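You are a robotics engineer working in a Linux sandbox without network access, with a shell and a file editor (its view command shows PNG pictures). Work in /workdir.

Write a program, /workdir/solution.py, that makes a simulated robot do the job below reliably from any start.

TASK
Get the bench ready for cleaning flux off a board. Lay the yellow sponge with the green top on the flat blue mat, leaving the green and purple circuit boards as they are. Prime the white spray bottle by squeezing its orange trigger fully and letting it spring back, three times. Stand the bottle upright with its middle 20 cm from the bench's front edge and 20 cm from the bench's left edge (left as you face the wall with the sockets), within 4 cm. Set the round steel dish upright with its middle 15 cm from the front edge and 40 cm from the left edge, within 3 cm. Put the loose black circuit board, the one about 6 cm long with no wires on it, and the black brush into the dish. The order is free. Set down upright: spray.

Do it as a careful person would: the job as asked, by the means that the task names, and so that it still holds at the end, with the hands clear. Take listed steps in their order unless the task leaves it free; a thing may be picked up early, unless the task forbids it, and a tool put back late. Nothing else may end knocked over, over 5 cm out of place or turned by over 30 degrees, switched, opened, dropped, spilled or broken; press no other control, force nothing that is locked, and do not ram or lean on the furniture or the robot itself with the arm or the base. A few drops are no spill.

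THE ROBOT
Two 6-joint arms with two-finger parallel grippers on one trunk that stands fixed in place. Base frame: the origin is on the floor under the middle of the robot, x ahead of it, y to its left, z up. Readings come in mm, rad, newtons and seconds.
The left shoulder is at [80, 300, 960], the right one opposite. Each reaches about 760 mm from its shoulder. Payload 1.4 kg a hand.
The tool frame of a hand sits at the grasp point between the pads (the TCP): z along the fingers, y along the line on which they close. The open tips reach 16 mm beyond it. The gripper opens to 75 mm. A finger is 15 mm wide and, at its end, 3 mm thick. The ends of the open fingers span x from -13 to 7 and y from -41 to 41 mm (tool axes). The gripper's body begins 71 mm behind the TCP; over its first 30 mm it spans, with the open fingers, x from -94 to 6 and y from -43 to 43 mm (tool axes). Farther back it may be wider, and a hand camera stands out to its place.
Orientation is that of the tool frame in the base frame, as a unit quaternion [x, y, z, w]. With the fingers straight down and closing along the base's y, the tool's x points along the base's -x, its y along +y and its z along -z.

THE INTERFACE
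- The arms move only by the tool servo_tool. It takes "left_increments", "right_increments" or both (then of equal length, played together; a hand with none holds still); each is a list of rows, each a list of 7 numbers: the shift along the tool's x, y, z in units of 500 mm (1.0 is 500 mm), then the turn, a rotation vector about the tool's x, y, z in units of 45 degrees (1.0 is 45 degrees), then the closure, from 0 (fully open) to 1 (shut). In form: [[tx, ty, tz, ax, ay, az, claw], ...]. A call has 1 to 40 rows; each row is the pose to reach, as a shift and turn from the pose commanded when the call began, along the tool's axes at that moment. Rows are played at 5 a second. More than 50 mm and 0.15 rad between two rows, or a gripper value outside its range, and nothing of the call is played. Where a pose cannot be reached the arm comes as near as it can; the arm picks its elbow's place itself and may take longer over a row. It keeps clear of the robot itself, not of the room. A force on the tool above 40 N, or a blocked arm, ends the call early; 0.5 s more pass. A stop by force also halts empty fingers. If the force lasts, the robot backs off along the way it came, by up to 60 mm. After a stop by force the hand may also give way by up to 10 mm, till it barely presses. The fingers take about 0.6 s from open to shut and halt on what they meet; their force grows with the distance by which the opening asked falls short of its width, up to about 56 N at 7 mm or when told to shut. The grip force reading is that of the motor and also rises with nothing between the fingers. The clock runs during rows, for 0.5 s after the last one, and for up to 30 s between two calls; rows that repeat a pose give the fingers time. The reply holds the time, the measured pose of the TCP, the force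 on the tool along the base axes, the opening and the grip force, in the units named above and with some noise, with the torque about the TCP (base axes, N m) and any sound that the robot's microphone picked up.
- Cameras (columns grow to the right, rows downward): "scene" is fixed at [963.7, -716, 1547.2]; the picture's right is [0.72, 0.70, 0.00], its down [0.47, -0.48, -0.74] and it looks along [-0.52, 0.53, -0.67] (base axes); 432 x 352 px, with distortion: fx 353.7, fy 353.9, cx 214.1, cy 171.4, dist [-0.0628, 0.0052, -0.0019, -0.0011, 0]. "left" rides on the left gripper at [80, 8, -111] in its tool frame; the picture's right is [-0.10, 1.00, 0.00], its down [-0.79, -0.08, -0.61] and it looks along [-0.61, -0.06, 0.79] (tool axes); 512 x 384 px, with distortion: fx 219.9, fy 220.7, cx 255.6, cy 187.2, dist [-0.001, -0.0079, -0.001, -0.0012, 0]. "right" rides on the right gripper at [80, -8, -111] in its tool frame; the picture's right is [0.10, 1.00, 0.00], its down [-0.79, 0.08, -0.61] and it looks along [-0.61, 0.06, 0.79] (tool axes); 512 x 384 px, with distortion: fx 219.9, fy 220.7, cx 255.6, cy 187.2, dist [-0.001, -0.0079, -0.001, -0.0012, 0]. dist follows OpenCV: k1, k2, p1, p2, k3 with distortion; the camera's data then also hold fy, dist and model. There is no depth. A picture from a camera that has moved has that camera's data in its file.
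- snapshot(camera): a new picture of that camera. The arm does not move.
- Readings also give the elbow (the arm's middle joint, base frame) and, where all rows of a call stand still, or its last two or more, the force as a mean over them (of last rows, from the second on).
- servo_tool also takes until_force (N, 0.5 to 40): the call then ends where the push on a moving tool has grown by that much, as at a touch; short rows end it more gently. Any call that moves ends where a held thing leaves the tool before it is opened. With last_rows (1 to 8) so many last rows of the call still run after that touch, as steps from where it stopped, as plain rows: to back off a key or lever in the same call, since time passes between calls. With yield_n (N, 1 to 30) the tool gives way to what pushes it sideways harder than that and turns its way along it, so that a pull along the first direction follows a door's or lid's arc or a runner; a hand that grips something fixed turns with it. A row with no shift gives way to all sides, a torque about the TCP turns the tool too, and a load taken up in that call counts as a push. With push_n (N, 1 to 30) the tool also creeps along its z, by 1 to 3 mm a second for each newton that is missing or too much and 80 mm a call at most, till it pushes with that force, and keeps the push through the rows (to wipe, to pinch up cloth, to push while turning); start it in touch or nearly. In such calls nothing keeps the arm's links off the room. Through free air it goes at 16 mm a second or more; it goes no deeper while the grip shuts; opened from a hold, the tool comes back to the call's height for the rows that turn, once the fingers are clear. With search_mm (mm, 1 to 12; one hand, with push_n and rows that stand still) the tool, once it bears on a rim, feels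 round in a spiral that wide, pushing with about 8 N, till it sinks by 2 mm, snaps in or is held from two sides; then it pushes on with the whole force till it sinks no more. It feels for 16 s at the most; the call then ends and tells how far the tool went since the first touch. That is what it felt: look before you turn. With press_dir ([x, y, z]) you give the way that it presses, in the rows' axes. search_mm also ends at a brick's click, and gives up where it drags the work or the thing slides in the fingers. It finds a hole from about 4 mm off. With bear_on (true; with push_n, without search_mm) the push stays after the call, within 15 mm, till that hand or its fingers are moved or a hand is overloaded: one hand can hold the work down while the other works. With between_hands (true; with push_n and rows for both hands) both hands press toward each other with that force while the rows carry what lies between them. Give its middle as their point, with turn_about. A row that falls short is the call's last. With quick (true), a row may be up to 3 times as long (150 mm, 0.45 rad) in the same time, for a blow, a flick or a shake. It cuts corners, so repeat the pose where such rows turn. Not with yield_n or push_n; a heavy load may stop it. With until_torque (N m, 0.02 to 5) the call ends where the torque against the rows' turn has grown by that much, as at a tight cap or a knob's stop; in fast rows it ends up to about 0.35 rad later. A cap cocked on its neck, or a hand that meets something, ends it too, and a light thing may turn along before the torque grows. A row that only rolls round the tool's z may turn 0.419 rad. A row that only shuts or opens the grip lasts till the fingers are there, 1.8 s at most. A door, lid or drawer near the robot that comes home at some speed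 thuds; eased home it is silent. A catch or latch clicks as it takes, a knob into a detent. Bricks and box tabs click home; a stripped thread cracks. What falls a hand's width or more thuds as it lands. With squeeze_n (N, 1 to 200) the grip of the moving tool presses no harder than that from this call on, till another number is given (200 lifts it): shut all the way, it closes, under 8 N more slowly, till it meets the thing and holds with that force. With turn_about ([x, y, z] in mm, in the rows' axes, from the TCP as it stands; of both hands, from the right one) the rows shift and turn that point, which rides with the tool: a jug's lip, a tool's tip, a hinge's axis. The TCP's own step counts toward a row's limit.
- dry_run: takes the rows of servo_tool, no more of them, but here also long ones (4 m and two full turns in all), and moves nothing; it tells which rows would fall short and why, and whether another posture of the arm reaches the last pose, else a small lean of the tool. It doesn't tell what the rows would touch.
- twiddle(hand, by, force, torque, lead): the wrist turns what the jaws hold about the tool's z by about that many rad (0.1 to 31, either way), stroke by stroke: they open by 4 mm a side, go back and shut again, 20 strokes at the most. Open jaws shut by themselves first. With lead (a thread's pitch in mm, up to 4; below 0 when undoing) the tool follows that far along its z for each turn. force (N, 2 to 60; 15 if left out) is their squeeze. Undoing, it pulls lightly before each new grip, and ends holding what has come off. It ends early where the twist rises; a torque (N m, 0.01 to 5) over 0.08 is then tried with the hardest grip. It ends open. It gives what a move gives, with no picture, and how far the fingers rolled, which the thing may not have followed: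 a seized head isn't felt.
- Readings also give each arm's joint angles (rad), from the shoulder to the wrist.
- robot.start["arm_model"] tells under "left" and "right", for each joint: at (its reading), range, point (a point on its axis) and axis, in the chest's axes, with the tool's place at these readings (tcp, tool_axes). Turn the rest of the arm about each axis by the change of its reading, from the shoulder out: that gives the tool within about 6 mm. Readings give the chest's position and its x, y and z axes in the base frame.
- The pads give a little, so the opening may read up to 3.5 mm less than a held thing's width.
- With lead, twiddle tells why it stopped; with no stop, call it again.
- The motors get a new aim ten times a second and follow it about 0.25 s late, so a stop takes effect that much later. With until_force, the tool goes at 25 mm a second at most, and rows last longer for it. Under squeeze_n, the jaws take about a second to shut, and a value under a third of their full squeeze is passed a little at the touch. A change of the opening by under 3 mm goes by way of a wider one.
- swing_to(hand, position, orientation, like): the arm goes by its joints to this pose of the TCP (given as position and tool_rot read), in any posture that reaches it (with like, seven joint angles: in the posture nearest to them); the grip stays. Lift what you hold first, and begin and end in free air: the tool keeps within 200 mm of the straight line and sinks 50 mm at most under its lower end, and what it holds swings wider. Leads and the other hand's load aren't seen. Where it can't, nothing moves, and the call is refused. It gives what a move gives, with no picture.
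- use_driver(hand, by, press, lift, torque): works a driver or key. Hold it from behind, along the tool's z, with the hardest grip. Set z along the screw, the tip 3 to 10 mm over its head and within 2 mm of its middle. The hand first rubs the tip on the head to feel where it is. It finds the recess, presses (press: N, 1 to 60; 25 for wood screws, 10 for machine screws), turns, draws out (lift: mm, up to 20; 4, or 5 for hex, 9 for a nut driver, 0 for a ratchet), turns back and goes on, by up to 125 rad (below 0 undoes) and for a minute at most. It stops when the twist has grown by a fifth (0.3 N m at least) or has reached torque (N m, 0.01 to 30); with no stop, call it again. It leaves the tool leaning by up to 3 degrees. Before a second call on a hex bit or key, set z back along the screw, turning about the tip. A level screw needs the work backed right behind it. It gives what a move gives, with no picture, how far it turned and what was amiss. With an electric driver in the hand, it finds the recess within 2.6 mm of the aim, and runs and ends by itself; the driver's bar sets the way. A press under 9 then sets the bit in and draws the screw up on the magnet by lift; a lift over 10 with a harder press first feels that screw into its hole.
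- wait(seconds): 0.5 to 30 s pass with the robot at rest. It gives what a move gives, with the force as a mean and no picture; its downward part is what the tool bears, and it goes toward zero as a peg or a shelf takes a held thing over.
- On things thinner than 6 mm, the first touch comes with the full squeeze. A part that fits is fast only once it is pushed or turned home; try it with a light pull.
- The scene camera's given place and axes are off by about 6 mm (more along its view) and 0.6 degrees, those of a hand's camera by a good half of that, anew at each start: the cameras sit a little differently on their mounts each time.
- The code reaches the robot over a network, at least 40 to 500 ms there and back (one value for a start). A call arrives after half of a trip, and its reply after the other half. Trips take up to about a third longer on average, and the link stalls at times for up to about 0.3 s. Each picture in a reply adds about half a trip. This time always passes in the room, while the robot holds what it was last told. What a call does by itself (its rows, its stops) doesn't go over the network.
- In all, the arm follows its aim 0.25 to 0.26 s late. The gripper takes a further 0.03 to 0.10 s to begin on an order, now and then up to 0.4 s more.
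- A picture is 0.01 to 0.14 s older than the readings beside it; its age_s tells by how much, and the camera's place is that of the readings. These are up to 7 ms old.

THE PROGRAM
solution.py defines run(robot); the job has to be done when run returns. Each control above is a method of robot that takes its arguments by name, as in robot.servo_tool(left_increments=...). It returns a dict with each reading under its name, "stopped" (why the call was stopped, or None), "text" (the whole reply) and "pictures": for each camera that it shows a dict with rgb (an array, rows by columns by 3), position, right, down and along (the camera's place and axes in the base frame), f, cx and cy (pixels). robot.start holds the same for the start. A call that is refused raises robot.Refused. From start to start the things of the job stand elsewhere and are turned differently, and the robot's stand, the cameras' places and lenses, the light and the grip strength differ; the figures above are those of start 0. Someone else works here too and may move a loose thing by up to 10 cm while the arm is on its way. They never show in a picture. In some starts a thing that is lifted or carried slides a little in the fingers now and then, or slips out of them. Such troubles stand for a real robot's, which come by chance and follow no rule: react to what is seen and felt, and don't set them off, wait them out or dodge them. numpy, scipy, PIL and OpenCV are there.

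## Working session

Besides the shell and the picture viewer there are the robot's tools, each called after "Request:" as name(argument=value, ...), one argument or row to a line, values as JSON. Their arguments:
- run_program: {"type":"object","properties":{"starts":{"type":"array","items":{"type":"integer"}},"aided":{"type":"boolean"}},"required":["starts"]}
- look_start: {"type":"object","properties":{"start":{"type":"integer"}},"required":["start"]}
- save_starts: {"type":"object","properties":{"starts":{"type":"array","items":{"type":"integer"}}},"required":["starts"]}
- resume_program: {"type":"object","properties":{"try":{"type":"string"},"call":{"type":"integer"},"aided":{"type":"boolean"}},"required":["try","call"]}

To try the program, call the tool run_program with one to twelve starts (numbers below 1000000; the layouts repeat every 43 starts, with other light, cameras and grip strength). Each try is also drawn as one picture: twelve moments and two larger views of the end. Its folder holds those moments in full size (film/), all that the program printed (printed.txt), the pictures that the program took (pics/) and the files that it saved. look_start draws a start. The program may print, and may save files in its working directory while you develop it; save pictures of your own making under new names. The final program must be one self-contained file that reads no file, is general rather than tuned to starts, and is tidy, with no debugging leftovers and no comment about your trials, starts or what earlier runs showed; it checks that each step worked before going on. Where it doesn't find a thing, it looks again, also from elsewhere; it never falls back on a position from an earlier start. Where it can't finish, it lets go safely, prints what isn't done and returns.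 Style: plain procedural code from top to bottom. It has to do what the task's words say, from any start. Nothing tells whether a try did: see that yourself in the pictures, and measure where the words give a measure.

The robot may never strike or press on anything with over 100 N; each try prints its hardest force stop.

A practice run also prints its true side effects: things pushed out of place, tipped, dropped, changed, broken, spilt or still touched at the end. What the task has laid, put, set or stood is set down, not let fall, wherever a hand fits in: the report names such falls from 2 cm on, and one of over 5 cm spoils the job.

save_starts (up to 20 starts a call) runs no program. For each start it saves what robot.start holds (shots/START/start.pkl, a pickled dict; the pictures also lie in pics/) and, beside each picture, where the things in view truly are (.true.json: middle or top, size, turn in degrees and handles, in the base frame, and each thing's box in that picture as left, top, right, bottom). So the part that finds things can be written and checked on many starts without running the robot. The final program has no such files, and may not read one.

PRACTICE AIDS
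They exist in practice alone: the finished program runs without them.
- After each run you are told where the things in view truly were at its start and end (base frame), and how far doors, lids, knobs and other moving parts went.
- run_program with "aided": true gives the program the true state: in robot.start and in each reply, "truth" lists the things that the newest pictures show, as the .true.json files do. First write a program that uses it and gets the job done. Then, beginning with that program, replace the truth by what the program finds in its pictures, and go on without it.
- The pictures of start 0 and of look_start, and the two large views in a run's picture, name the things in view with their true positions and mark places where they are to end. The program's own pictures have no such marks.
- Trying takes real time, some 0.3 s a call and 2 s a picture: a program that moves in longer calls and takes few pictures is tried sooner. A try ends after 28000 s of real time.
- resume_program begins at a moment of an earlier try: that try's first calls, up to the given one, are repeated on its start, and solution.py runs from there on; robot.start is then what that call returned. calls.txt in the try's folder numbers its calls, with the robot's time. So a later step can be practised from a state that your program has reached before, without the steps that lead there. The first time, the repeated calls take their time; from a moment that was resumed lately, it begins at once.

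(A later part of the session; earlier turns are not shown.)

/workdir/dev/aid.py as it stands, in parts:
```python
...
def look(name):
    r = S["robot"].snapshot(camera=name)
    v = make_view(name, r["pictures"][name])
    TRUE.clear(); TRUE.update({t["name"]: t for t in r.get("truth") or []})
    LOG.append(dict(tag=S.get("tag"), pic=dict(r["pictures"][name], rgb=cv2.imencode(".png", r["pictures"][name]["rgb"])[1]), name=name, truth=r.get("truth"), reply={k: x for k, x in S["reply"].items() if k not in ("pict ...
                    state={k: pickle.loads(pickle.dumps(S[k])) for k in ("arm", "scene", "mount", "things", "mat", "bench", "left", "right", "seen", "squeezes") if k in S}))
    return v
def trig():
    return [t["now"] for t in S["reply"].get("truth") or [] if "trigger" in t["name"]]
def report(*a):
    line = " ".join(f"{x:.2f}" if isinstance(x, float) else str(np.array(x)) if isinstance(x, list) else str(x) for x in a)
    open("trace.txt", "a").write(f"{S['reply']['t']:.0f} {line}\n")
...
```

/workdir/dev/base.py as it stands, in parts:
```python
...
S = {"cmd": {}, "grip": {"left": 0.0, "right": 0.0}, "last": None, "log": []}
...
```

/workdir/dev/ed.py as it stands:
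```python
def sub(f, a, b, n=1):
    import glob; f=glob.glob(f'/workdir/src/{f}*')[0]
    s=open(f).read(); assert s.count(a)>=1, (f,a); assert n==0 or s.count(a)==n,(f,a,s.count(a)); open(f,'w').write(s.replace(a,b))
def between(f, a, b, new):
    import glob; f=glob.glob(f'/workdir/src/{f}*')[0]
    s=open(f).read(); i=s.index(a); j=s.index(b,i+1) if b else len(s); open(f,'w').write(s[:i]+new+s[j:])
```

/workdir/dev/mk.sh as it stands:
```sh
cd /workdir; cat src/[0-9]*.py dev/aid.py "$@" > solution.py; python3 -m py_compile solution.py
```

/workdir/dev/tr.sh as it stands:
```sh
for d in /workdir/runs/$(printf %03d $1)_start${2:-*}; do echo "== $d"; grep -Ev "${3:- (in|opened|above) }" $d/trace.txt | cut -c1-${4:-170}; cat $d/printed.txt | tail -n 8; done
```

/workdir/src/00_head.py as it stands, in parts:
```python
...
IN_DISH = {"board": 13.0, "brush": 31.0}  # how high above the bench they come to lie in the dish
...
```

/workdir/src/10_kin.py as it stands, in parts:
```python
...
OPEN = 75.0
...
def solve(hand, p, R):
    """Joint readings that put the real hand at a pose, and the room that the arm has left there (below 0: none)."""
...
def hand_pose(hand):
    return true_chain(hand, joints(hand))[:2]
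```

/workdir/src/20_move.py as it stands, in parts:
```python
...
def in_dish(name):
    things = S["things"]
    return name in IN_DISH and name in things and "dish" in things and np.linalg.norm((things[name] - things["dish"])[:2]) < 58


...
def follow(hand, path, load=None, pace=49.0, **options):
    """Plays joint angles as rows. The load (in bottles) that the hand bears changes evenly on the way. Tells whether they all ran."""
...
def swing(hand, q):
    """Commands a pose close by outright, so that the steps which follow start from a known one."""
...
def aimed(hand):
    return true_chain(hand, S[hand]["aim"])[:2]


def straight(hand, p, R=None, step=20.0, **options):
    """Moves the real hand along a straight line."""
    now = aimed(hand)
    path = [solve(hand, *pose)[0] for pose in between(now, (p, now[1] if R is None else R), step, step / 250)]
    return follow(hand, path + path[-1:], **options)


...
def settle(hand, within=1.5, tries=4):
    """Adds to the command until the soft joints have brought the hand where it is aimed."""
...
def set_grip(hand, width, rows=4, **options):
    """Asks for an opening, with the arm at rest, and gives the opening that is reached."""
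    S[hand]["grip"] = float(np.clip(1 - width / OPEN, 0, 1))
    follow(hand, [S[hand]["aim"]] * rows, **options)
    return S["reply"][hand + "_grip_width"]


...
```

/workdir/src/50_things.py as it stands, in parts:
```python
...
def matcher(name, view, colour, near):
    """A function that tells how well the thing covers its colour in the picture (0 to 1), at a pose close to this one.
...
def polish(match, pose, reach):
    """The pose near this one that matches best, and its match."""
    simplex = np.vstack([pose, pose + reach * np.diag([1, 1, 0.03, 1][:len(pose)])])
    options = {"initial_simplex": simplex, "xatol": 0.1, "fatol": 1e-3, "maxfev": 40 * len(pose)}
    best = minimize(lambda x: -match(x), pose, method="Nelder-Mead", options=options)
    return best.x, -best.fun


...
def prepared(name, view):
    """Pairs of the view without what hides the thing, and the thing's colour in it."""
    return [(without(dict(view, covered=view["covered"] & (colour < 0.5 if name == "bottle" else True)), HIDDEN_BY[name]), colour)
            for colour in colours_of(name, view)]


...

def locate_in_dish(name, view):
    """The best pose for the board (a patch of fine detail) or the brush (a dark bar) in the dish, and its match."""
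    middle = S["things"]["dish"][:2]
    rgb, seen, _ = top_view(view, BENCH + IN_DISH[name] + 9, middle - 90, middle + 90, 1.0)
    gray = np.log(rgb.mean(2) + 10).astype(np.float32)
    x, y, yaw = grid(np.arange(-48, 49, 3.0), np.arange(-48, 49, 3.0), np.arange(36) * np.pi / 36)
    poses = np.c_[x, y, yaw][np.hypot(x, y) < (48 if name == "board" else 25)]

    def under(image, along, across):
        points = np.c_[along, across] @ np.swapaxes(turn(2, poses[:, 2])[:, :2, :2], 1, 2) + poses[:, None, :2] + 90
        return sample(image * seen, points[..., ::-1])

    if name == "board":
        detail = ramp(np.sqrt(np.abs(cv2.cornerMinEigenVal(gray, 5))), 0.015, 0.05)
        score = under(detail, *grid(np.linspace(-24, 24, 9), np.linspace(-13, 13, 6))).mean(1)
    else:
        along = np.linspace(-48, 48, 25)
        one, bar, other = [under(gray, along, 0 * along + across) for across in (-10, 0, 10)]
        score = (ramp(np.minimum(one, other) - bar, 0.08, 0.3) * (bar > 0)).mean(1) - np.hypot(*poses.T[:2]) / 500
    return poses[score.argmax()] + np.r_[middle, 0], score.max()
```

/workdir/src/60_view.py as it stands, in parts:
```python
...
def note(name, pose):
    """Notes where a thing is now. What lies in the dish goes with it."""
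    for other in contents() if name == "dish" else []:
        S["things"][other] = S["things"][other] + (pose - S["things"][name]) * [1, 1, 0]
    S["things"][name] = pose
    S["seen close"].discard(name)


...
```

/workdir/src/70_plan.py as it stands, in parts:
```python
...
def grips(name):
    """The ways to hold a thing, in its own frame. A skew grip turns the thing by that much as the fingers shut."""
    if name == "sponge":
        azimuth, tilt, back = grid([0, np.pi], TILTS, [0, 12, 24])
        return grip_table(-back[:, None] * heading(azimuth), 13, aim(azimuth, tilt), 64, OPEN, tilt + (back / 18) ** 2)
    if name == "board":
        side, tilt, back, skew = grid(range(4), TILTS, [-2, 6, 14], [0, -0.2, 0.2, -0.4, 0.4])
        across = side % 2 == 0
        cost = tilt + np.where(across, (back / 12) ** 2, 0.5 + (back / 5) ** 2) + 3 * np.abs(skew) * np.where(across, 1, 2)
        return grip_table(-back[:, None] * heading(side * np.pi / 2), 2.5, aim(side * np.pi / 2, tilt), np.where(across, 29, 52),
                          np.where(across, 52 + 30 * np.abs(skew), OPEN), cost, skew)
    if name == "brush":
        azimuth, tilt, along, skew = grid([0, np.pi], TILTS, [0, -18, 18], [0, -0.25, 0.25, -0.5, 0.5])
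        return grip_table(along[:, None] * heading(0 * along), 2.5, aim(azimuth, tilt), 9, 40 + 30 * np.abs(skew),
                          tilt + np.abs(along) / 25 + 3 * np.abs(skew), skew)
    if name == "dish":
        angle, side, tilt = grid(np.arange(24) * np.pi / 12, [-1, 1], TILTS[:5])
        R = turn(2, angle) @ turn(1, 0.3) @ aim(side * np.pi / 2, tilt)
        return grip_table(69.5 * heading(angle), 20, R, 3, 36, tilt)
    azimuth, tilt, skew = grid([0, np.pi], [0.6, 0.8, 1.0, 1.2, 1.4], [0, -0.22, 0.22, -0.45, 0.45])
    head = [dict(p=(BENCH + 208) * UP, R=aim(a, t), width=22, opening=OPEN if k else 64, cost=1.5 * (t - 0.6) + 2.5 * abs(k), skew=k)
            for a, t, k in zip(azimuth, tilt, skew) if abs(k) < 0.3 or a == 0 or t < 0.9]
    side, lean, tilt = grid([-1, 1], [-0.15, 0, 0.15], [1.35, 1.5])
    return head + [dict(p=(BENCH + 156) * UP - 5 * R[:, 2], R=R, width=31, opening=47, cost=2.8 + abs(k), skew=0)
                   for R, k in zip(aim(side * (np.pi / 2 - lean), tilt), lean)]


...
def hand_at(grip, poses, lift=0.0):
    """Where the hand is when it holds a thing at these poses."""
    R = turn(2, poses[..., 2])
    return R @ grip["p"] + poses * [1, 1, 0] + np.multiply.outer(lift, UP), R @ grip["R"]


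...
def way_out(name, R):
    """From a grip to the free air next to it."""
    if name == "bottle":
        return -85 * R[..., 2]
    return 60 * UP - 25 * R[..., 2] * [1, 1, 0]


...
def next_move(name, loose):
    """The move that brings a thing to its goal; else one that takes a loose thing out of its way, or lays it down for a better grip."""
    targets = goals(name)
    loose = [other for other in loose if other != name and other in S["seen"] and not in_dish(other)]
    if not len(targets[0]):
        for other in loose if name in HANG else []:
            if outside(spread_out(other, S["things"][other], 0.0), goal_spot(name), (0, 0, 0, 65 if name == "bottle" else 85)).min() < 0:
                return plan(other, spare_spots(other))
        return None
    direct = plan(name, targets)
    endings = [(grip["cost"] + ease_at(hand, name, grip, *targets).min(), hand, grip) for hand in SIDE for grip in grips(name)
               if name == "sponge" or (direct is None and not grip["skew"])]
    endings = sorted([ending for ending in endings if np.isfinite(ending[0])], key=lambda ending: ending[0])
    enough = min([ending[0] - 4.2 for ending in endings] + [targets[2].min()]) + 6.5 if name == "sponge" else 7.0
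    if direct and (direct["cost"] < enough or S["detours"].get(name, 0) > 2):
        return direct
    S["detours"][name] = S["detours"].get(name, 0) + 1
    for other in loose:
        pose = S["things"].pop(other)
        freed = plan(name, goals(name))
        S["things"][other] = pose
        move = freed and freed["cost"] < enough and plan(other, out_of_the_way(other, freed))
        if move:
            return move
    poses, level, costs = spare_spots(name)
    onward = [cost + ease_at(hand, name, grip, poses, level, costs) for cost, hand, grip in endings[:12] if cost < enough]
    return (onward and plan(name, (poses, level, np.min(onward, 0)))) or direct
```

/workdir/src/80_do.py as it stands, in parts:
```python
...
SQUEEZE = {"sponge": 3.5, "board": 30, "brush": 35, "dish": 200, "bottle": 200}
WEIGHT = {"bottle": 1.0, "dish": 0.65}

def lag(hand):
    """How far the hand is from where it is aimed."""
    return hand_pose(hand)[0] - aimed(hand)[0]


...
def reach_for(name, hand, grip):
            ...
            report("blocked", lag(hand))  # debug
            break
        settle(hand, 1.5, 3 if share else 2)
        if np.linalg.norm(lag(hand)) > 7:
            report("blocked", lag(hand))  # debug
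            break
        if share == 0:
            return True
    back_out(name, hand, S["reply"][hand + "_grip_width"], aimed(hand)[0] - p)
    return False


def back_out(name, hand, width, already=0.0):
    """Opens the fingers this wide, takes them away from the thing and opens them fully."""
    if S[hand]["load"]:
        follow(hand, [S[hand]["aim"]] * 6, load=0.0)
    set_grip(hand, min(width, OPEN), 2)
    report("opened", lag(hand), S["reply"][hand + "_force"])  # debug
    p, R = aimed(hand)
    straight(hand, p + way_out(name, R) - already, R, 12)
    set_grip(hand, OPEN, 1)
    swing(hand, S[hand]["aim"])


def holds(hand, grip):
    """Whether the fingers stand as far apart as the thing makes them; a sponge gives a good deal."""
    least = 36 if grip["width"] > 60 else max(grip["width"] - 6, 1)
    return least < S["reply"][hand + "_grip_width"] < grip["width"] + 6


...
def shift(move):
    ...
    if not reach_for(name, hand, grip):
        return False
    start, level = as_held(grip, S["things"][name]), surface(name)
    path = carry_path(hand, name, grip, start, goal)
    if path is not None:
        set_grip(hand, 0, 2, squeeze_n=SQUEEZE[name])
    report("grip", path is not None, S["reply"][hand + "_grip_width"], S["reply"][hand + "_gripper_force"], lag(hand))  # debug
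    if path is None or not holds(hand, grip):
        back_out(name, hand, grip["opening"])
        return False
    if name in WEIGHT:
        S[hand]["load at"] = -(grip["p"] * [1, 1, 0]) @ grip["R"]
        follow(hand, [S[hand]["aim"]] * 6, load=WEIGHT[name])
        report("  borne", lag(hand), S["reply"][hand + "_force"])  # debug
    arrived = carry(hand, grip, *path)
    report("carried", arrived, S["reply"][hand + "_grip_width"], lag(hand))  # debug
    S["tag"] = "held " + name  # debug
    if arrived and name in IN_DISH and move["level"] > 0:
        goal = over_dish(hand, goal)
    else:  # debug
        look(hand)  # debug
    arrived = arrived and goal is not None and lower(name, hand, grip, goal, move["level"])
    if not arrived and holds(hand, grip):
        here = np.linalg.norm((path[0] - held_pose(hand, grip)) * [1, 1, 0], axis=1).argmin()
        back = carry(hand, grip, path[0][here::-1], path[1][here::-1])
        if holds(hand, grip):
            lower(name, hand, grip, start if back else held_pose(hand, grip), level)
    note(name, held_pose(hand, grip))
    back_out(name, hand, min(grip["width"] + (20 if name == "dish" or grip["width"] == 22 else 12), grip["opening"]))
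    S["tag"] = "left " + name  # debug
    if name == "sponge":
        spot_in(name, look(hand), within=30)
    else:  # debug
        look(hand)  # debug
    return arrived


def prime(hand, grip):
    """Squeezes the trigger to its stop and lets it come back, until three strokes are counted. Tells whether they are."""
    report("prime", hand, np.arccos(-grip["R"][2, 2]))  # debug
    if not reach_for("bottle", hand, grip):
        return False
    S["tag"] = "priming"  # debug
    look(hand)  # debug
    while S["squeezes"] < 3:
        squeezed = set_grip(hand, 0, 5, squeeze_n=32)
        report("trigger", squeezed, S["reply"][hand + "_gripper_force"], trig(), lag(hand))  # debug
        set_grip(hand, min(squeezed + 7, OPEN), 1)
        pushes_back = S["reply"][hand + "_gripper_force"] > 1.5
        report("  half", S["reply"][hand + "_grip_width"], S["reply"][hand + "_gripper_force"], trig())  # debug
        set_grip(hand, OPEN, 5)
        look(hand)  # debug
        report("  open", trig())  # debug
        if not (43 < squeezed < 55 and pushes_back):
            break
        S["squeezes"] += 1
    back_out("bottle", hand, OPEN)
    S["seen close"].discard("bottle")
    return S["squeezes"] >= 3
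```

View /workdir/dev/a.png

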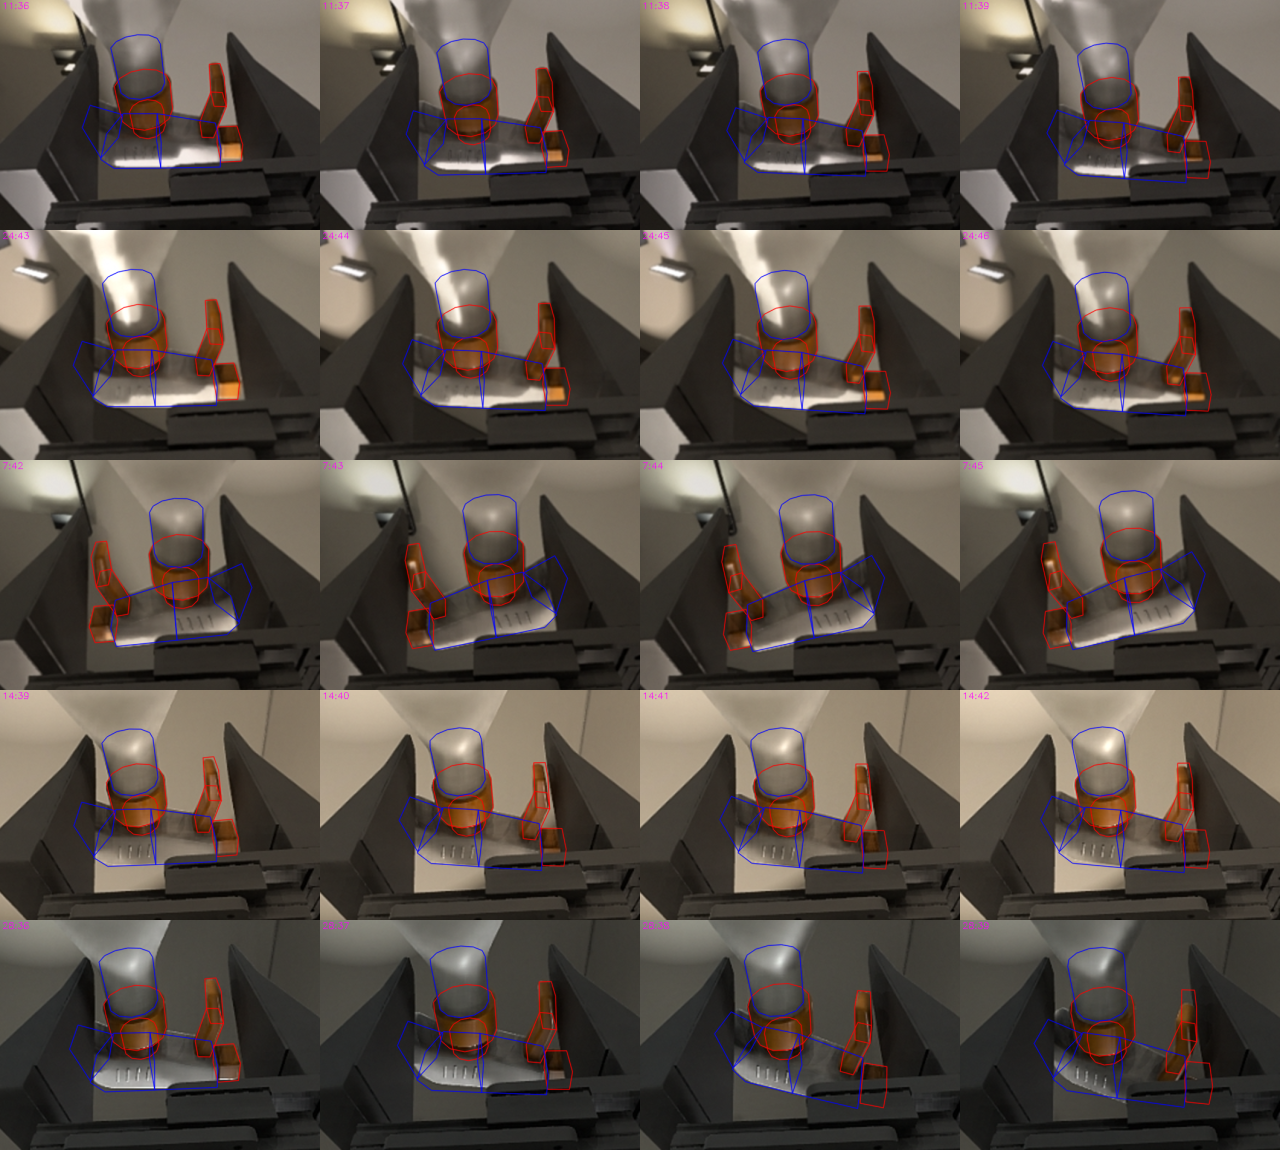

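```bash
cd /workdir; python3 - <<'EOF'
import sys; sys.path.insert(0,'dev')
from ed import *
sub('50','''def locate_in_dish(''','''def refit_bottle(view, pose):
    """The bottle's pose from one view between the fingers, and its match."""
    start, fits = np.r_[pose, 0], []
    for pair in prepared("bottle", view):
        match = matcher("bottle", *pair, pose)
        fits.append(polish(lambda x: match(x) - np.sum(((x - start) / [70, 70, 3, 15]) ** 2), start, 5.0))
    fitted, score = max(fits, key=lambda fit: fit[1])
    return fitted[:3], score


def locate_in_dish(''')
sub('80','''def back_out(''','''def centre_on_bottle(hand, grip):
    """Goes with the bottle's neck between the open fingers, until it leans on neither of them."""
    for _ in range(4):
        pose, score = refit_bottle(look(hand), S["things"]["bottle"])
        if score < 0.55:
            return
        note("bottle", pose)
        (p, R), (now_p, now_R) = hand_at(grip, pose), hand_pose(hand)
        report("centre", (p - now_p) @ R, Rotation.from_matrix(R.T @ now_R).magnitude(), score)  # debug
        if abs((p - now_p) @ R[:, 1]) < 2.5 and np.linalg.norm(p - now_p) < 5 and Rotation.from_matrix(R.T @ now_R).magnitude() < 0.07:
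            return
        straight(hand, p, R if solve(hand, p, R)[1] > 0 else aimed(hand)[1], 4)
        settle(hand, 1.5, 2)


def let_go(name, hand, grip):
    """Hands a thing's weight over to what it stands on, opens the fingers and takes them away."""
    if S[hand]["load"]:
        follow(hand, [S[hand]["aim"]] * 6, load=0.0)
    set_grip(hand, min(grip["width"] + RELEASE[name], grip["opening"]), 2)
    report("opened", lag(hand), S["reply"][hand + "_force"])  # debug
    if name == "bottle" and grip["opening"] < 60:
        centre_on_bottle(hand, grip)
    back_out(name, hand)


def back_out(''')
between('80','def back_out(','def holds(','''def back_out(name, hand, already=0.0):
    """Takes the open fingers away from a thing and opens them fully."""
    p, R = aimed(hand)
    straight(hand, p + way_out(name, R) - already, R, 12)
    set_grip(hand, OPEN, 1)
    swing(hand, S[hand]["aim"])


''')
sub('80','''    back_out(name, hand, S["reply"][hand + "_grip_width"], aimed(hand)[0] - p)''','''    back_out(name, hand, aimed(hand)[0] - p)''')
sub('80','''        back_out(name, hand, grip["opening"])
''','''        set_grip(hand, grip["opening"], 2)
        back_out(name, hand)
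''')
sub('80','''    back_out(name, hand, min(grip["width"] + (20 if name == "dish" or grip["width"] == 22 else 12), grip["opening"]))
''','''    let_go(name, hand, grip)
''')
sub('80','''WEIGHT = {''','''RELEASE = {"sponge": 11, "board": 12, "brush": 12, "dish": 20, "bottle": 50}  # how much wider than the thing the fingers open
WEIGHT = {''')
sub('80','''        look(hand)  # debug
        report("  open", trig())  # debug
''','''        centre_on_bottle(hand, grip)
        report("  open", trig())  # debug
''')
sub('80','''back_out("bottle", hand, OPEN)''','''back_out("bottle", hand)''')
sub('70','''and other in S["seen"] and not in_dish(other)]''','''and other in S["seen"] and not in_dish(other)
             and not (other == "dish" and name in IN_DISH)]''')
sub('70','''opening=OPEN if k else 64''','''opening=OPEN''')
EOF
sh dev/mk.sh; for s in 7 14 25 28; do sh dev/tr.sh 16 $s ' (calibration|above|in|half|open|seg|settled|opened|lifted|borne|hover|fit|check|trigger|dish|down) ' 130; done
```

```text
== /workdir/runs/016_start7
107 move sponge right [445.7 126.9   1.5] [706.4 -33.1   0.5] 6.61 0.87 64 70.00
139 grip True 57.90 2.30 [-1.  -0.1  1.8]
154 carried True 57.90 [-0.8  1.  -3.9]
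176 move bottle right [441.  297.7   4.9] [532.9 209.4   4.5] 2.11 1.40 22 33.00
218 grip True 23.70 59.40 [ 2.2 -1.8  1.9]
238 carried False 23.70 [-0.6  1.5 28.1]
286 move bottle right [516.3 245.2   4.5] [532.9 209.4   4.5] 2.31 1.40 22 33.00
319 grip True 23.90 59.00 [ 0.9 -0.5  0.4]
338 carried True 23.90 [-0.7  1.5  0.6]
362 prime left 1.50
499 grip True 4.40 59.20 [ 2.2 -2.5  2.6]
507 carried True 4.40 [-0.1  0.3 -0.2]
531 move board right [ 567.6 -310.7    1.3] [462.   37.    0.7] 0.52 0.40 29 58.00
558 grip True 28.30 27.20 [-1.6 -0.6 -2.9]
569 carried True 28.30 [-1.  -0.2 -0.4]
599 move brush right [ 474.2 -409.9    1.5] [482.4  13.3   0.9] 0.49 0.40 9 58.00
631 grip True 9.50 30.30 [-2.  2. -1.]
643 carried True 9.50 [-1.8 -1.4 -1.2]
678 final 3
All done.
== /workdir/runs/016_start14
91 move sponge left [350.  134.4   1.7] [650.1 195.9   3.3] 4.99 0.55 64 29.00
126 grip True 58.00 1.80 [ 0.  -1.8  2.4]
142 carried True 58.00 [-2.2 -0.5 -2.6]
160 move bottle left [432.4 300.4   1.6] [521.5 208.9   5.2] 4.03 0.80 22 33.00
170 move bottle left [431.6 296.3   1.6] [526.5 200.2   2.1] 2.82 0.80 22 33.00
201 grip True 24.10 55.00 [-0.  -0.3  1.1]
209 carried True 24.10 [ 2.8 -0.3  0.7]
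237 prime left 1.50
319 grip True 4.40 55.40 [-0.7 -1.6 -0.4]
329 carried True 3.50 [1.6 2.2 0.2]
368 move board right [ 575.1 -150.7    2.1] [488.7 -17.4   3.5] 1.40 0.40 52 58.00
393 grip True 51.00 27.40 [ 0.7  0.7 -0. ]
409 carried True 51.00 [0.2 0.7 1.3]
477 grip True 4.90 54.90 [-1.7 -2.9  1.1]
484 carried True 4.90 [ 0.6 -1.   1.5]
516 move board right [ 572.8 -148.2    2.1] [494.9 -17.6   3.7] 1.43 0.55 29 58.00
539 grip True 28.50 25.80 [-1.1 -0.7 -2.7]
549 carried True 28.50 [-1.3 -1.4  0.2]
597 move brush right [ 501.5 -405.     1.5] [479.4   9.2   0.2] 3.23 0.40 9 58.00
628 grip True 9.20 35.90 [ 0.4  0.4 -1.6]
641 carried True 9.20 [ 0.7  0.4 -0. ]
693 final 3
All done.
== /workdir/runs/016_start25
98 move bottle left [435.8 263.7   6.2] [ 417.4 -297.3    5.8] 8.14 1.40 22 71.00
149 grip True 24.00 52.30 [ 1.6 -0.  -0.2]
167 carried True 23.90 [-2.3 -1.  -3. ]
190 move sponge left [452.6 152.8   2.4] [653.9 191.9   3.3] 4.79 0.70 64 29.00
209 grip True 55.70 3.10 [ 0.4  0.4 -0. ]
217 carried True 55.70 [ 0.4 -1.1  0.1]
231 move bottle right [ 410.5 -290.7    5.7] [525.7 198.2   1. ] 1.24 1.20 22 71.00
258 grip True 23.90 52.00 [-0.5 -1.  -1.6]
281 carried True 23.90 [ 1.4  0.  -0.5]
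304 prime left 1.50
388 grip True 5.40 52.20 [ 1.3 -2.3  0.4]
396 carried True 5.40 [-1.1  0.1 -0.3]
414 move board right [ 601.5 -251.1    1.4] [449.3  28.5   1. ] 1.35 0.40 52 58.00
436 grip True 50.80 31.00 [ 0.6 -1.1 -1.2]
444 carried True 50.80 [-0.2 -0.4 -1.9]
473 move brush right [ 560.6 -421.3    1.4] [475.6  15.8   4. ] 4.62 0.55 9 58.00
504 grip True 9.20 33.70 [-0.6 -0.5 -3. ]
522 carried True 9.20 [-0.  -2.3  0.1]
618 final 3
All done.
== /workdir/runs/016_start28
125 move sponge right [400.1  87.4   2.1] [707.  -82.5   0.5] 6.38 0.87 64 70.00
156 grip True 58.00 2.00 [0.3 1.1 0.2]
174 carried True 58.00 [-1.4  0.7 -6.5]
194 move bottle left [423.4 247.6   4.4] [535.  150.5   2.1] 2.37 0.80 22 33.00
218 grip True 24.00 54.70 [ 0.7 -1.2 -0.8]
232 carried True 24.00 [-0.1 -0.8  1.1]
254 prime left 1.50
348 grip True 5.30 53.50 [-0.9 -3.8  2.6]
356 carried True 4.60 [ 1.4 -0.7 -0. ]
378 move board right [ 572.5 -267.6    0.5] [495.5 -68.9   0.5] 0.43 0.40 29 58.00
398 move board right [ 570.7 -348.9    0.5] [460.2 -18.1   0.7] 1.42 0.70 52 58.00
423 grip True 0.20 32.30 [0.2 0.6 0.2]
433 confirm board
440 move board right [ 585.8 -380.6   -0.3] [495.5 -68.6   0.5] 0.85 0.70 29 58.00
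464 grip True 28.20 26.40 [ 5.  -0.8  2.7]
475 carried True 28.20 [ 0.3 -1.2 -0.2]
499 move brush right [ 555.9 -430.5   -0.3] [480.1 -42.5   0.5] 0.33 0.20 9 58.00
520 grip True 9.00 36.00 [-1.4 -0.9 -0.6]
534 carried True 9.00 [-0.2  0.4  1. ]
569 final 3
All done.
```

Request:
run_program(
  starts=[11,24,0,2,8,10,12,13],
  aided=true,
)

```text
start 11: the program ran to its end; ended at 557 s after 260 calls; force stops 0; side effects: none; picture: runs/017_start11/film.png
truly, at the start (base frame, mm): sponge middle [400.0, 87.0, 816.0]; blue heat-proof board middle [675.0, 30.0, 802.0], turned -90.0 degrees; flux remover spray middle [555.0, 255.0, 912.0], turned -88.0 degrees; flux remover spray trigger middle [554.0, 286.0, 980.0], turned to -0.0 degrees (shut 0.0, open 20.0); bench left corner top [500.0, 120.0, 800.0], turned -90.0 degrees; parts dish middle [414.0, -254.0, 821.0], turned 153.0 degrees; spare controller board middle [599.0, -323.0, 806.0], turned -154.0 degrees; flux brush middle [476.0, -427.0, 805.0], turned -155.0 degrees
truly, at the end (base frame, mm): sponge middle [662.0, 137.0, 820.0]; blue heat-proof board middle [675.0, 30.0, 802.0], turned -90.0 degrees; flux remover spray middle [521.0, 152.0, 912.0], turned -28.0 degrees; flux remover spray trigger middle [494.0, 167.0, 980.0], turned to -0.0 degrees (shut 0.0, open 20.0); bench left corner top [500.0, 120.0, 800.0], turned -90.0 degrees; parts dish middle [479.0, -39.0, 821.0], turned 155.0 degrees; spare controller board middle [495.0, -61.0, 820.0], turned -149.0 degrees; flux brush middle [473.0, -45.0, 831.0], turned -154.0 degrees
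truly, parts that move: flux remover spray trigger turns from 0 (shut) to 20 (open) degrees: -0 at the start, -0 to 20 on the way, -0 at the end; station heat dial turns from -80 (shut) to 80 (open) degrees: -80 at the start, -80 to -80 on the way, -80 at the end; station power key slides from 0 (shut) to 2 (open) mm: -0 at the start, -0 to -0 on the way, -0 at the end
All done.

start 24: the program ran to its end; ended at 629 s after 287 calls; force stops 0; side effects: none; picture: runs/017_start24/film.png
truly, at the start (base frame, mm): sponge middle [546.0, 44.0, 816.0]; blue heat-proof board middle [725.0, -20.0, 802.0], turned -90.0 degrees; flux remover spray middle [567.0, 160.0, 912.0], turned -172.0 degrees; flux remover spray trigger middle [598.0, 164.0, 980.0], turned to -0.0 degrees (shut 0.0, open 20.0); bench left corner top [550.0, 70.0, 800.0], turned -90.0 degrees; parts dish middle [481.0, -225.0, 821.0], turned 22.0 degrees; spare controller board middle [625.0, -238.0, 806.0], turned 10.0 degrees; flux brush middle [568.0, -438.0, 805.0], turned -36.0 degrees; iron cord middle [805.0, 252.0, 806.0]; green power board middle [725.0, 20.0, 809.0], turned -84.0 degrees
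truly, at the end (base frame, mm): sponge middle [703.0, 88.0, 820.0]; blue heat-proof board middle [725.0, -20.0, 802.0], turned -90.0 degrees; flux remover spray middle [580.0, 114.0, 912.0], turned -106.0 degrees; flux remover spray trigger middle [588.0, 143.0, 980.0], turned to -0.0 degrees (shut 0.0, open 20.0); bench left corner top [550.0, 70.0, 800.0], turned -90.0 degrees; parts dish middle [529.0, -92.0, 821.0], turned 27.0 degrees; spare controller board middle [520.0, -60.0, 820.0], turned 19.0 degrees; flux brush middle [529.0, -92.0, 838.0], turned 19.0 degrees
truly, parts that move: flux remover spray trigger turns from 0 (shut) to 20 (open) degrees: -0 at the start, -0 to 20 on the way, -0 at the end; station heat dial turns from -80 (shut) to 80 (open) degrees: -80 at the start, -80 to -80 on the way, -80 at the end
All done.

start 0: the program ran to its end; ended at 519 s after 231 calls; force stops 0; side effects: none; picture: runs/017_start0/film.png
truly, at the start (base frame, mm): sponge middle [513.0, 57.0, 816.0]; blue heat-proof board middle [725.0, -20.0, 802.0], turned -90.0 degrees; flux remover spray middle [636.0, 261.0, 912.0], turned -128.0 degrees; flux remover spray trigger middle [655.0, 285.0, 980.0], turned to -0.0 degrees (shut 0.0, open 20.0); bench left corner top [550.0, 70.0, 800.0], turned -90.0 degrees; parts dish middle [473.0, -199.0, 821.0], turned 140.0 degrees; spare controller board middle [611.0, -364.0, 806.0], turned -51.0 degrees; flux brush middle [524.0, -516.0, 805.0], turned -134.0 degrees
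truly, at the end (base frame, mm): sponge middle [706.0, 92.0, 820.0]; blue heat-proof board middle [725.0, -20.0, 802.0], turned -90.0 degrees; flux remover spray middle [583.0, 106.0, 912.0], turned -125.0 degrees; flux remover spray trigger middle [601.0, 131.0, 980.0], turned to -0.0 degrees (shut 0.0, open 20.0); bench left corner top [550.0, 70.0, 800.0], turned -90.0 degrees; parts dish middle [531.0, -91.0, 821.0], turned 142.0 degrees; spare controller board middle [523.0, -59.0, 820.0], turned 20.0 degrees; flux brush middle [531.0, -90.0, 838.0], turned -160.0 degrees
truly, parts that move: flux remover spray trigger turns from 0 (shut) to 20 (open) degrees: -0 at the start, -0 to 20 on the way, -0 at the end; station heat dial turns from -80 (shut) to 80 (open) degrees: -80 at the start, -80 to -80 on the way, -80 at the end; station power key slides from 0 (shut) to 2 (open) mm: -0 at the start, -0 to -0 on the way, -0 at the end
All done.

start 2: the program ran to its end; ended at 521 s after 249 calls; force stops 0; side effects: sponge was let fall 3 cm into its place; picture: runs/017_start2/film.png
truly, at the start (base frame, mm): sponge middle [525.0, 63.0, 816.0]; blue heat-proof board middle [675.0, -20.0, 802.0], turned -90.0 degrees; flux remover spray middle [425.0, 209.0, 912.0], turned -1.0 degrees; flux remover spray trigger middle [394.0, 210.0, 980.0], turned to -0.0 degrees (shut 0.0, open 20.0); parts dish middle [459.0, -210.0, 821.0], turned 130.0 degrees; spare controller board middle [633.0, -193.0, 806.0], turned -21.0 degrees; flux brush middle [498.0, -402.0, 805.0], turned 15.0 degrees
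truly, at the end (base frame, mm): sponge middle [635.0, 82.0, 820.0]; blue heat-proof board middle [675.0, -20.0, 802.0], turned -90.0 degrees; flux remover spray middle [522.0, 97.0, 912.0], turned 27.0 degrees; flux remover spray trigger middle [495.0, 83.0, 980.0], turned to -0.0 degrees (shut 0.0, open 20.0); bench left corner top [500.0, 70.0, 800.0], turned -90.0 degrees; parts dish middle [481.0, -89.0, 821.0], turned 133.0 degrees; spare controller board middle [474.0, -56.0, 820.0], turned 20.0 degrees; flux brush middle [473.0, -90.0, 831.0], turned 19.0 degrees
truly, parts that move: flux remover spray trigger turns from 0 (shut) to 20 (open) degrees: -0 at the start, -0 to 20 on the way, -0 at the end; station heat dial turns from -80 (shut) to 80 (open) degrees: -80 at the start, -80 to -80 on the way, -80 at the end; station power key slides from 0 (shut) to 2 (open) mm: -0 at the start, -0 to -0 on the way, -0 at the end
All done.

start 8: the program ran to its end; ended at 480 s after 234 calls; force stops 0; side effects: none; picture: runs/017_start8/film.png
truly, at the start (base frame, mm): sponge middle [502.0, 27.0, 816.0]; blue heat-proof board middle [675.0, 30.0, 802.0], turned -90.0 degrees; flux remover spray middle [506.0, 223.0, 912.0], turned -147.0 degrees; flux remover spray trigger middle [532.0, 239.0, 980.0], turned to -0.0 degrees (shut 0.0, open 20.0); bench left corner top [500.0, 120.0, 800.0], turned -90.0 degrees; parts dish middle [462.0, -153.0, 821.0], turned 164.0 degrees; spare controller board middle [573.0, -311.0, 806.0], turned 23.0 degrees; flux brush middle [401.0, -469.0, 805.0], turned 35.0 degrees
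truly, at the end (base frame, mm): sponge middle [651.0, 143.0, 820.0]; blue heat-proof board middle [675.0, 30.0, 802.0], turned -90.0 degrees; flux remover spray middle [522.0, 156.0, 912.0], turned -104.0 degrees; flux remover spray trigger middle [530.0, 185.0, 980.0], turned to -0.0 degrees (shut 0.0, open 20.0); bench left corner top [500.0, 120.0, 800.0], turned -90.0 degrees; parts dish middle [486.0, -38.0, 821.0], turned 171.0 degrees; spare controller board middle [504.0, -59.0, 820.0], turned 30.0 degrees; flux brush middle [485.0, -35.0, 837.0], turned 40.0 degrees
truly, parts that move: flux remover spray trigger turns from 0 (shut) to 20 (open) degrees: -0 at the start, -0 to 20 on the way, -0 at the end; station heat dial turns from -80 (shut) to 80 (open) degrees: -80 at the start, -80 to -80 on the way, -80 at the end; station power key slides from 0 (shut) to 2 (open) mm: -0 at the start, -0 to -0 on the way, -0 at the end
All done.

start 10: the program ran to its end; ended at 597 s after 254 calls; force stops 0; side effects: none; picture: runs/017_start10/film.png
truly, at the start (base frame, mm): sponge middle [434.0, -45.0, 816.0]; blue heat-proof board middle [625.0, -20.0, 802.0], turned -90.0 degrees; flux remover spray middle [399.0, 166.0, 912.0], turned -19.0 degrees; flux remover spray trigger middle [370.0, 176.0, 980.0], turned to -0.0 degrees (shut 0.0, open 20.0); bench left corner top [450.0, 70.0, 800.0], turned -90.0 degrees; parts dish middle [364.0, -241.0, 821.0], turned -75.0 degrees; spare controller board middle [553.0, -326.0, 806.0], turned 129.0 degrees; flux brush middle [504.0, -324.0, 805.0], turned -92.0 degrees; purple pasted board middle [615.0, -85.0, 806.0], turned -98.0 degrees
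truly, at the end (base frame, mm): sponge middle [600.0, 93.0, 820.0]; blue heat-proof board middle [625.0, -20.0, 802.0], turned -90.0 degrees; flux remover spray middle [468.0, 107.0, 912.0], turned -14.0 degrees; flux remover spray trigger middle [439.0, 115.0, 980.0], turned to -0.0 degrees (shut 0.0, open 20.0); bench left corner top [450.0, 70.0, 800.0], turned -90.0 degrees; parts dish middle [436.0, -90.0, 821.0], turned -68.0 degrees; spare controller board middle [422.0, -60.0, 820.0], turned -150.0 degrees; flux brush middle [435.0, -90.0, 838.0], turned -140.0 degrees
truly, parts that move: flux remover spray trigger turns from 0 (shut) to 20 (open) degrees: -0 at the start, -0 to 20 on the way, -0 at the end; station heat dial turns from -80 (shut) to 80 (open) degrees: -80 at the start, -80 to -80 on the way, -80 at the end; hot plate power key slides from 0 (shut) to 2 (open) mm: -0 at the start, -0 to -0 on the way, -0 at the end; station power key slides from 0 (shut) to 2 (open) mm: -0 at the start, -0 to -0 on the way, -0 at the end
All done.

start 12: the program ran to its end; ended at 540 s after 242 calls; force stops 0; side effects: none; picture: runs/017_start12/film.png
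truly, at the start (base frame, mm): sponge middle [364.0, 74.0, 816.0]; blue heat-proof board middle [675.0, 80.0, 802.0], turned -90.0 degrees; flux remover spray middle [519.0, 270.0, 912.0], turned -102.0 degrees; flux remover spray trigger middle [525.0, 300.0, 980.0], turned to -0.0 degrees (shut 0.0, open 20.0); bench left corner top [500.0, 170.0, 800.0], turned -90.0 degrees; parts dish middle [472.0, -190.0, 821.0], turned -175.0 degrees; spare controller board middle [675.0, -93.0, 806.0], turned 66.0 degrees; flux brush middle [457.0, -428.0, 805.0], turned -134.0 degrees; M3 screw middle [665.0, -214.0, 803.0], turned -160.0 degrees; black shrink sleeve middle [745.0, -220.0, 802.0], turned 10.0 degrees; red shrink sleeve middle [770.0, -180.0, 802.0], turned -25.0 degrees; purple pasted board middle [665.0, 15.0, 806.0], turned -98.0 degrees
truly, at the end (base frame, mm): sponge middle [653.0, 189.0, 820.0]; blue heat-proof board middle [675.0, 80.0, 802.0], turned -90.0 degrees; flux remover spray middle [527.0, 210.0, 912.0], turned -61.0 degrees; bench left corner top [500.0, 170.0, 800.0], turned -90.0 degrees; parts dish middle [481.0, 10.0, 821.0], turned -173.0 degrees; spare controller board middle [504.0, -9.0, 820.0], turned 40.0 degrees; flux brush middle [481.0, 10.0, 838.0], turned -130.0 degrees
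truly, parts that move: flux remover spray trigger turns from 0 (shut) to 20 (open) degrees: -0 at the start, -0 to 20 on the way, -0 at the end; station heat dial turns from -80 (shut) to 80 (open) degrees: -80 at the start, -80 to -80 on the way, -80 at the end; station power key slides from 0 (shut) to 2 (open) mm: -0 at the start, -0 to -0 on the way, -0 at the end
All done.

start 13: the program ran to its end; ended at 626 s after 266 calls; force stops 0; side effects: none; picture: runs/017_start13/film.png
truly, at the start (base frame, mm): sponge middle [500.0, 179.0, 816.0]; blue heat-proof board middle [725.0, 80.0, 802.0], turned -90.0 degrees; flux remover spray middle [468.0, 309.0, 912.0], turned -59.0 degrees; flux remover spray trigger middle [452.0, 336.0, 980.0], turned to -0.0 degrees (shut 0.0, open 20.0); bench left corner top [550.0, 170.0, 800.0], turned -90.0 degrees; parts dish middle [443.0, -110.0, 821.0], turned -102.0 degrees; spare controller board middle [612.0, -262.0, 806.0], turned -46.0 degrees; flux brush middle [610.0, -403.0, 805.0], turned -115.0 degrees
truly, at the end (base frame, mm): sponge middle [706.0, 192.0, 820.0]; blue heat-proof board middle [725.0, 80.0, 802.0], turned -90.0 degrees; flux remover spray middle [562.0, 216.0, 912.0], turned -31.0 degrees; flux remover spray trigger middle [536.0, 231.0, 980.0], turned to -0.0 degrees (shut 0.0, open 20.0); bench left corner top [550.0, 170.0, 800.0], turned -90.0 degrees; parts dish middle [537.0, 8.0, 821.0], turned -92.0 degrees; spare controller board middle [553.0, -15.0, 820.0], turned 30.0 degrees; flux brush middle [546.0, 17.0, 838.0], turned -144.0 degrees
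truly, parts that move: flux remover spray trigger turns from 0 (shut) to 20 (open) degrees: -0 at the start, -0 to 20 on the way, -0 at the end; station heat dial turns from -80 (shut) to 80 (open) degrees: -80 at the start, -80 to -80 on the way, -80 at the end; station power key slides from 0 (shut) to 2 (open) mm: -0 at the start, -0 to -0 on the way, -0 at the end
All done.
```

```bash
cd /workdir; sed -n '5,22p' runs/017_start2/trace.txt | cut -c1-170; echo; awk '$1>=217 && $1<=262' runs/016_start7/trace.txt | cut -c1-150; echo; awk '$1>=318 && $1<=345 || $1>=405 && $1<=485' runs/016_start14/trace.txt | cut -c1-190; echo; awk '$1>=378 && $1<=441' runs/016_start28/trace.txt | cut -c1-190
```

```text
111 move sponge left [517.8  67.5   2.9] [649.3  93.7   3.3] 4.78 0.70 64 29.00
142 hover sponge [ 4.2 -3.1  0. ]
149 hover sponge [ 0.4 -3.  -0. ]
156 grip True 58.10 2.50 [ 0.5 -2.3  1.5]
157   lifted [ 1.8 -1.9  2.3] [ 0.1  0.7 -2.3]
160   seg [-0.1 -1.6  1. ] 58.10 [595.  80. 859.] sponge [603.  77. 844.] yNone tNone
162   seg [-2.9 -0.5 -5.1] 58.10 [641.  92. 853.] sponge [649.  90. 836.] yNone tNone
163 carried True 58.10 [ 1.3 -1.7  0.9]
166 above [ 1.3 -1.3 -4.1] [-2.7  1.3  0.3]
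167 settled [-0.8  1.1 -0.6] [ 1.1 -1.2 -1.9]
169 down [ 3.4 -0.1  6. ] [ 8.  -2.4 -0.1]
170 opened [2.9 0.1 6.1] [-1.8  0.7 -0.9]
183 check bottle [-8.  2.] z912 t0 | dish [-8.  3.] z821 t0 | board [-4.  1.] z806 t0 | brush [-7.  3.] z805 t7 | sponge [-4.  0.] z820 tNone
183 move bottle left [427.2 210.3   3.1] [528.1 102.7   3.1] 1.38 0.60 22 33.00
202 fit [-0.8  1.6 -0. ] 0.9252093
206 fit [ 0.1 -0.1 -0. ] 0.9337034
214 grip True 23.70 56.00 [-0.1 -0.2 -0.5]
216   borne [ 0.7 -0.4  0.9] [-3.4 -0.2 -4.8]

218 grip True 23.70 59.40 [ 2.2 -1.8  1.9]
220   borne [ 2.4 -0.3  4.1] [ 4.6  3.4 -2.6]
222   lifted [ 0.9 -1.2 -0.2] [-10.1 -11.9  -7.8]
225   seg [ 2.4 -0.9 -4.3] 23.70 [ 509.  233. 1037.] bottle [503. 222. 937.] y78.0 t1
228 stopped: stopped in row 7 (right hand): the arm was blocked; the commanded pose is now the measured one
233 stopped: stopped in row 20 (right hand): the arm was blocked; the commanded pose is now the measured one
238 carried False 23.70 [-0.6  1.5 28.1]
240   lifted [ 0.2  1.9 32.3] [ 7.2  6.7 -1.9]
242 stopped: stopped in row 4 (right hand): the arm was blocked; the commanded pose is now the measured one
251 stopped: stopped in row 3 (right hand): the arm was blocked; the commanded pose is now the measured one
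253 stopped: stopped in row 5 (right hand): the arm was blocked; the commanded pose is now the measured one
253 above [ -0.   -3.7 -18. ] [-2.7 -3.4 -3.6]
258 stopped: stopped in row 19 (right hand): the arm was blocked; the commanded pose is now the measured one

319 grip True 4.40 55.40 [-0.7 -1.6 -0.4]
321   borne [-0.5 -2.9  3.2] [-2.7  2.  -2.9]
323   lifted [-0.1 -2.9  2.2] [-0.5 -0.1 -5.8]
325   seg [ 5.6 -1.7  9. ] 3.50 [474.  60. 883.] dish [482. -13. 866.] y-125.0 t3
328   seg [-1.5 -2.4 -1.8] 3.50 [474.  75. 872.] dish [481.   2. 854.] y-126.0 t5
329 carried True 3.50 [1.6 2.2 0.2]
332 above [3.4 0.7 1.2] [ 0.3 -0.5 -0.4]
335 settled [ 0.4 -0.4  0.4] [ 6.3 -1.7 -3.4]
337 down [ 0.1 -0.4  5.9] [ 7.6 -0.7  1.4]
340 opened [-0.   1.1  3. ] [-2.6  2.1  1.8]
405   seg [-1.8  3.6 -0.3] 51.00 [496. -29. 878.] dish [442. -82. 821.] y-120.0 t0 board [503. -32. 866.] y-170.0 t1
406   seg [-2.4  2.4 -0.1] 51.00 [486. -15. 878.] board [492. -19. 865.] y-161.0 t2
409 carried True 51.00 [0.2 0.7 1.3]
409 dish [-15.4 -76.3   0. ]
411   lifted [-0.2  0.5  0.8] [ 6.3  3.3 -0.4]
413   seg [-1.3  2.6  1.8] 51.00 [511. -55. 880.] dish [442. -82. 821.] y-120.0 t0 board [517. -55. 866.] y177.0 t1
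416   seg [-0.7  1.6  3.3] 51.00 [536. -95. 861.] board [543. -95. 848.] y153.0 t1
418   seg [2.3 2.8 2.2] 51.00 [ 563. -134.  842.] board [ 571. -134.  829.] y129.0 t1
420   seg [2.7 2.8 3.4] 51.00 [ 573. -149.  843.] board [ 580. -148.  830.] y120.0 t1
424 above [-1.2 -0.2 -0.3] [1.8 1.5 1.6]
424 settled [-1.2 -0.2 -0.3] [1.8 1.5 1.6]
425 down [-1.3  0.8  2. ] [4.4 1.8 3.4]
427 opened [-1.5  0.8  2.9] [-0.5 -1.  -0.1]
436 check bottle unseen | bottle [-7.  4.] z912 t0 | dish [-1.  4.] z821 t0 | board [-4.  4.] z806 t0 | brush [-10.  -1.] z805 t7 | sponge [1. 7.] z820 tNone
449 move dish left [440.7 -77.8   0. ] [474.1   4.5   0. ] 0.00 0.30 3 30.00
468 hover dish [-2.8 -4.4  0. ]
472 hover dish [-0.3  0.7  0. ]
477 grip True 4.90 54.90 [-1.7 -2.9  1.1]
479   borne [-2.3 -4.   2.4] [-2.3  2.3  0. ]
480   lifted [-0.1 -3.6  0.5] [ 0.9  0.  -4.8]
482   seg [ 1.  -2.1  4.5] 4.90 [477.  75. 870.] dish [488.   2. 853.] y-112.0 t3
484 carried True 4.90 [ 0.6 -1.   1.5]

378 check bottle [1. 7.] z912 t0 | dish [-1.  2.] z821 t0 | board [3. 5.] z806 t0 | brush [1. 3.] z805 t7 | sponge [5. 1.] z820 tNone
378 move board right [ 572.5 -267.6    0.5] [495.5 -68.9   0.5] 0.43 0.40 29 58.00
388 hover board [ -1.7 -81.3   0. ]
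391 opened [0.4 0.3 0.3] [-6.1  0.  -0.5]
398 check bottle [1. 7.] z912 t0 | dish [-1.  2.] z821 t0 | board [2. 1.] z806 t0 | brush [1. 3.] z805 t7 | sponge [5. 1.] z820 tNone
398 move board right [ 570.7 -348.9    0.5] [460.2 -18.1   0.7] 1.42 0.70 52 58.00
409 hover board [-0.5 -2.  -0. ]
413 hover board [-2.1  5.2 -0.3]
423 grip True 0.20 32.30 [0.2 0.6 0.2]
424 opened [0.4 0.1 0.5] [-1.8 -1.5 -0.1]
433 check bottle [1. 6.] z912 t0 | dish [-1.  2.] z821 t0 | board [5. 9.] z806 t0 | brush [1. 4.] z805 t7 | sponge [5. 1.] z820 tNone
433 confirm board
440 move board right [ 585.8 -380.6   -0.3] [495.5 -68.6   0.5] 0.85 0.70 29 58.00
```

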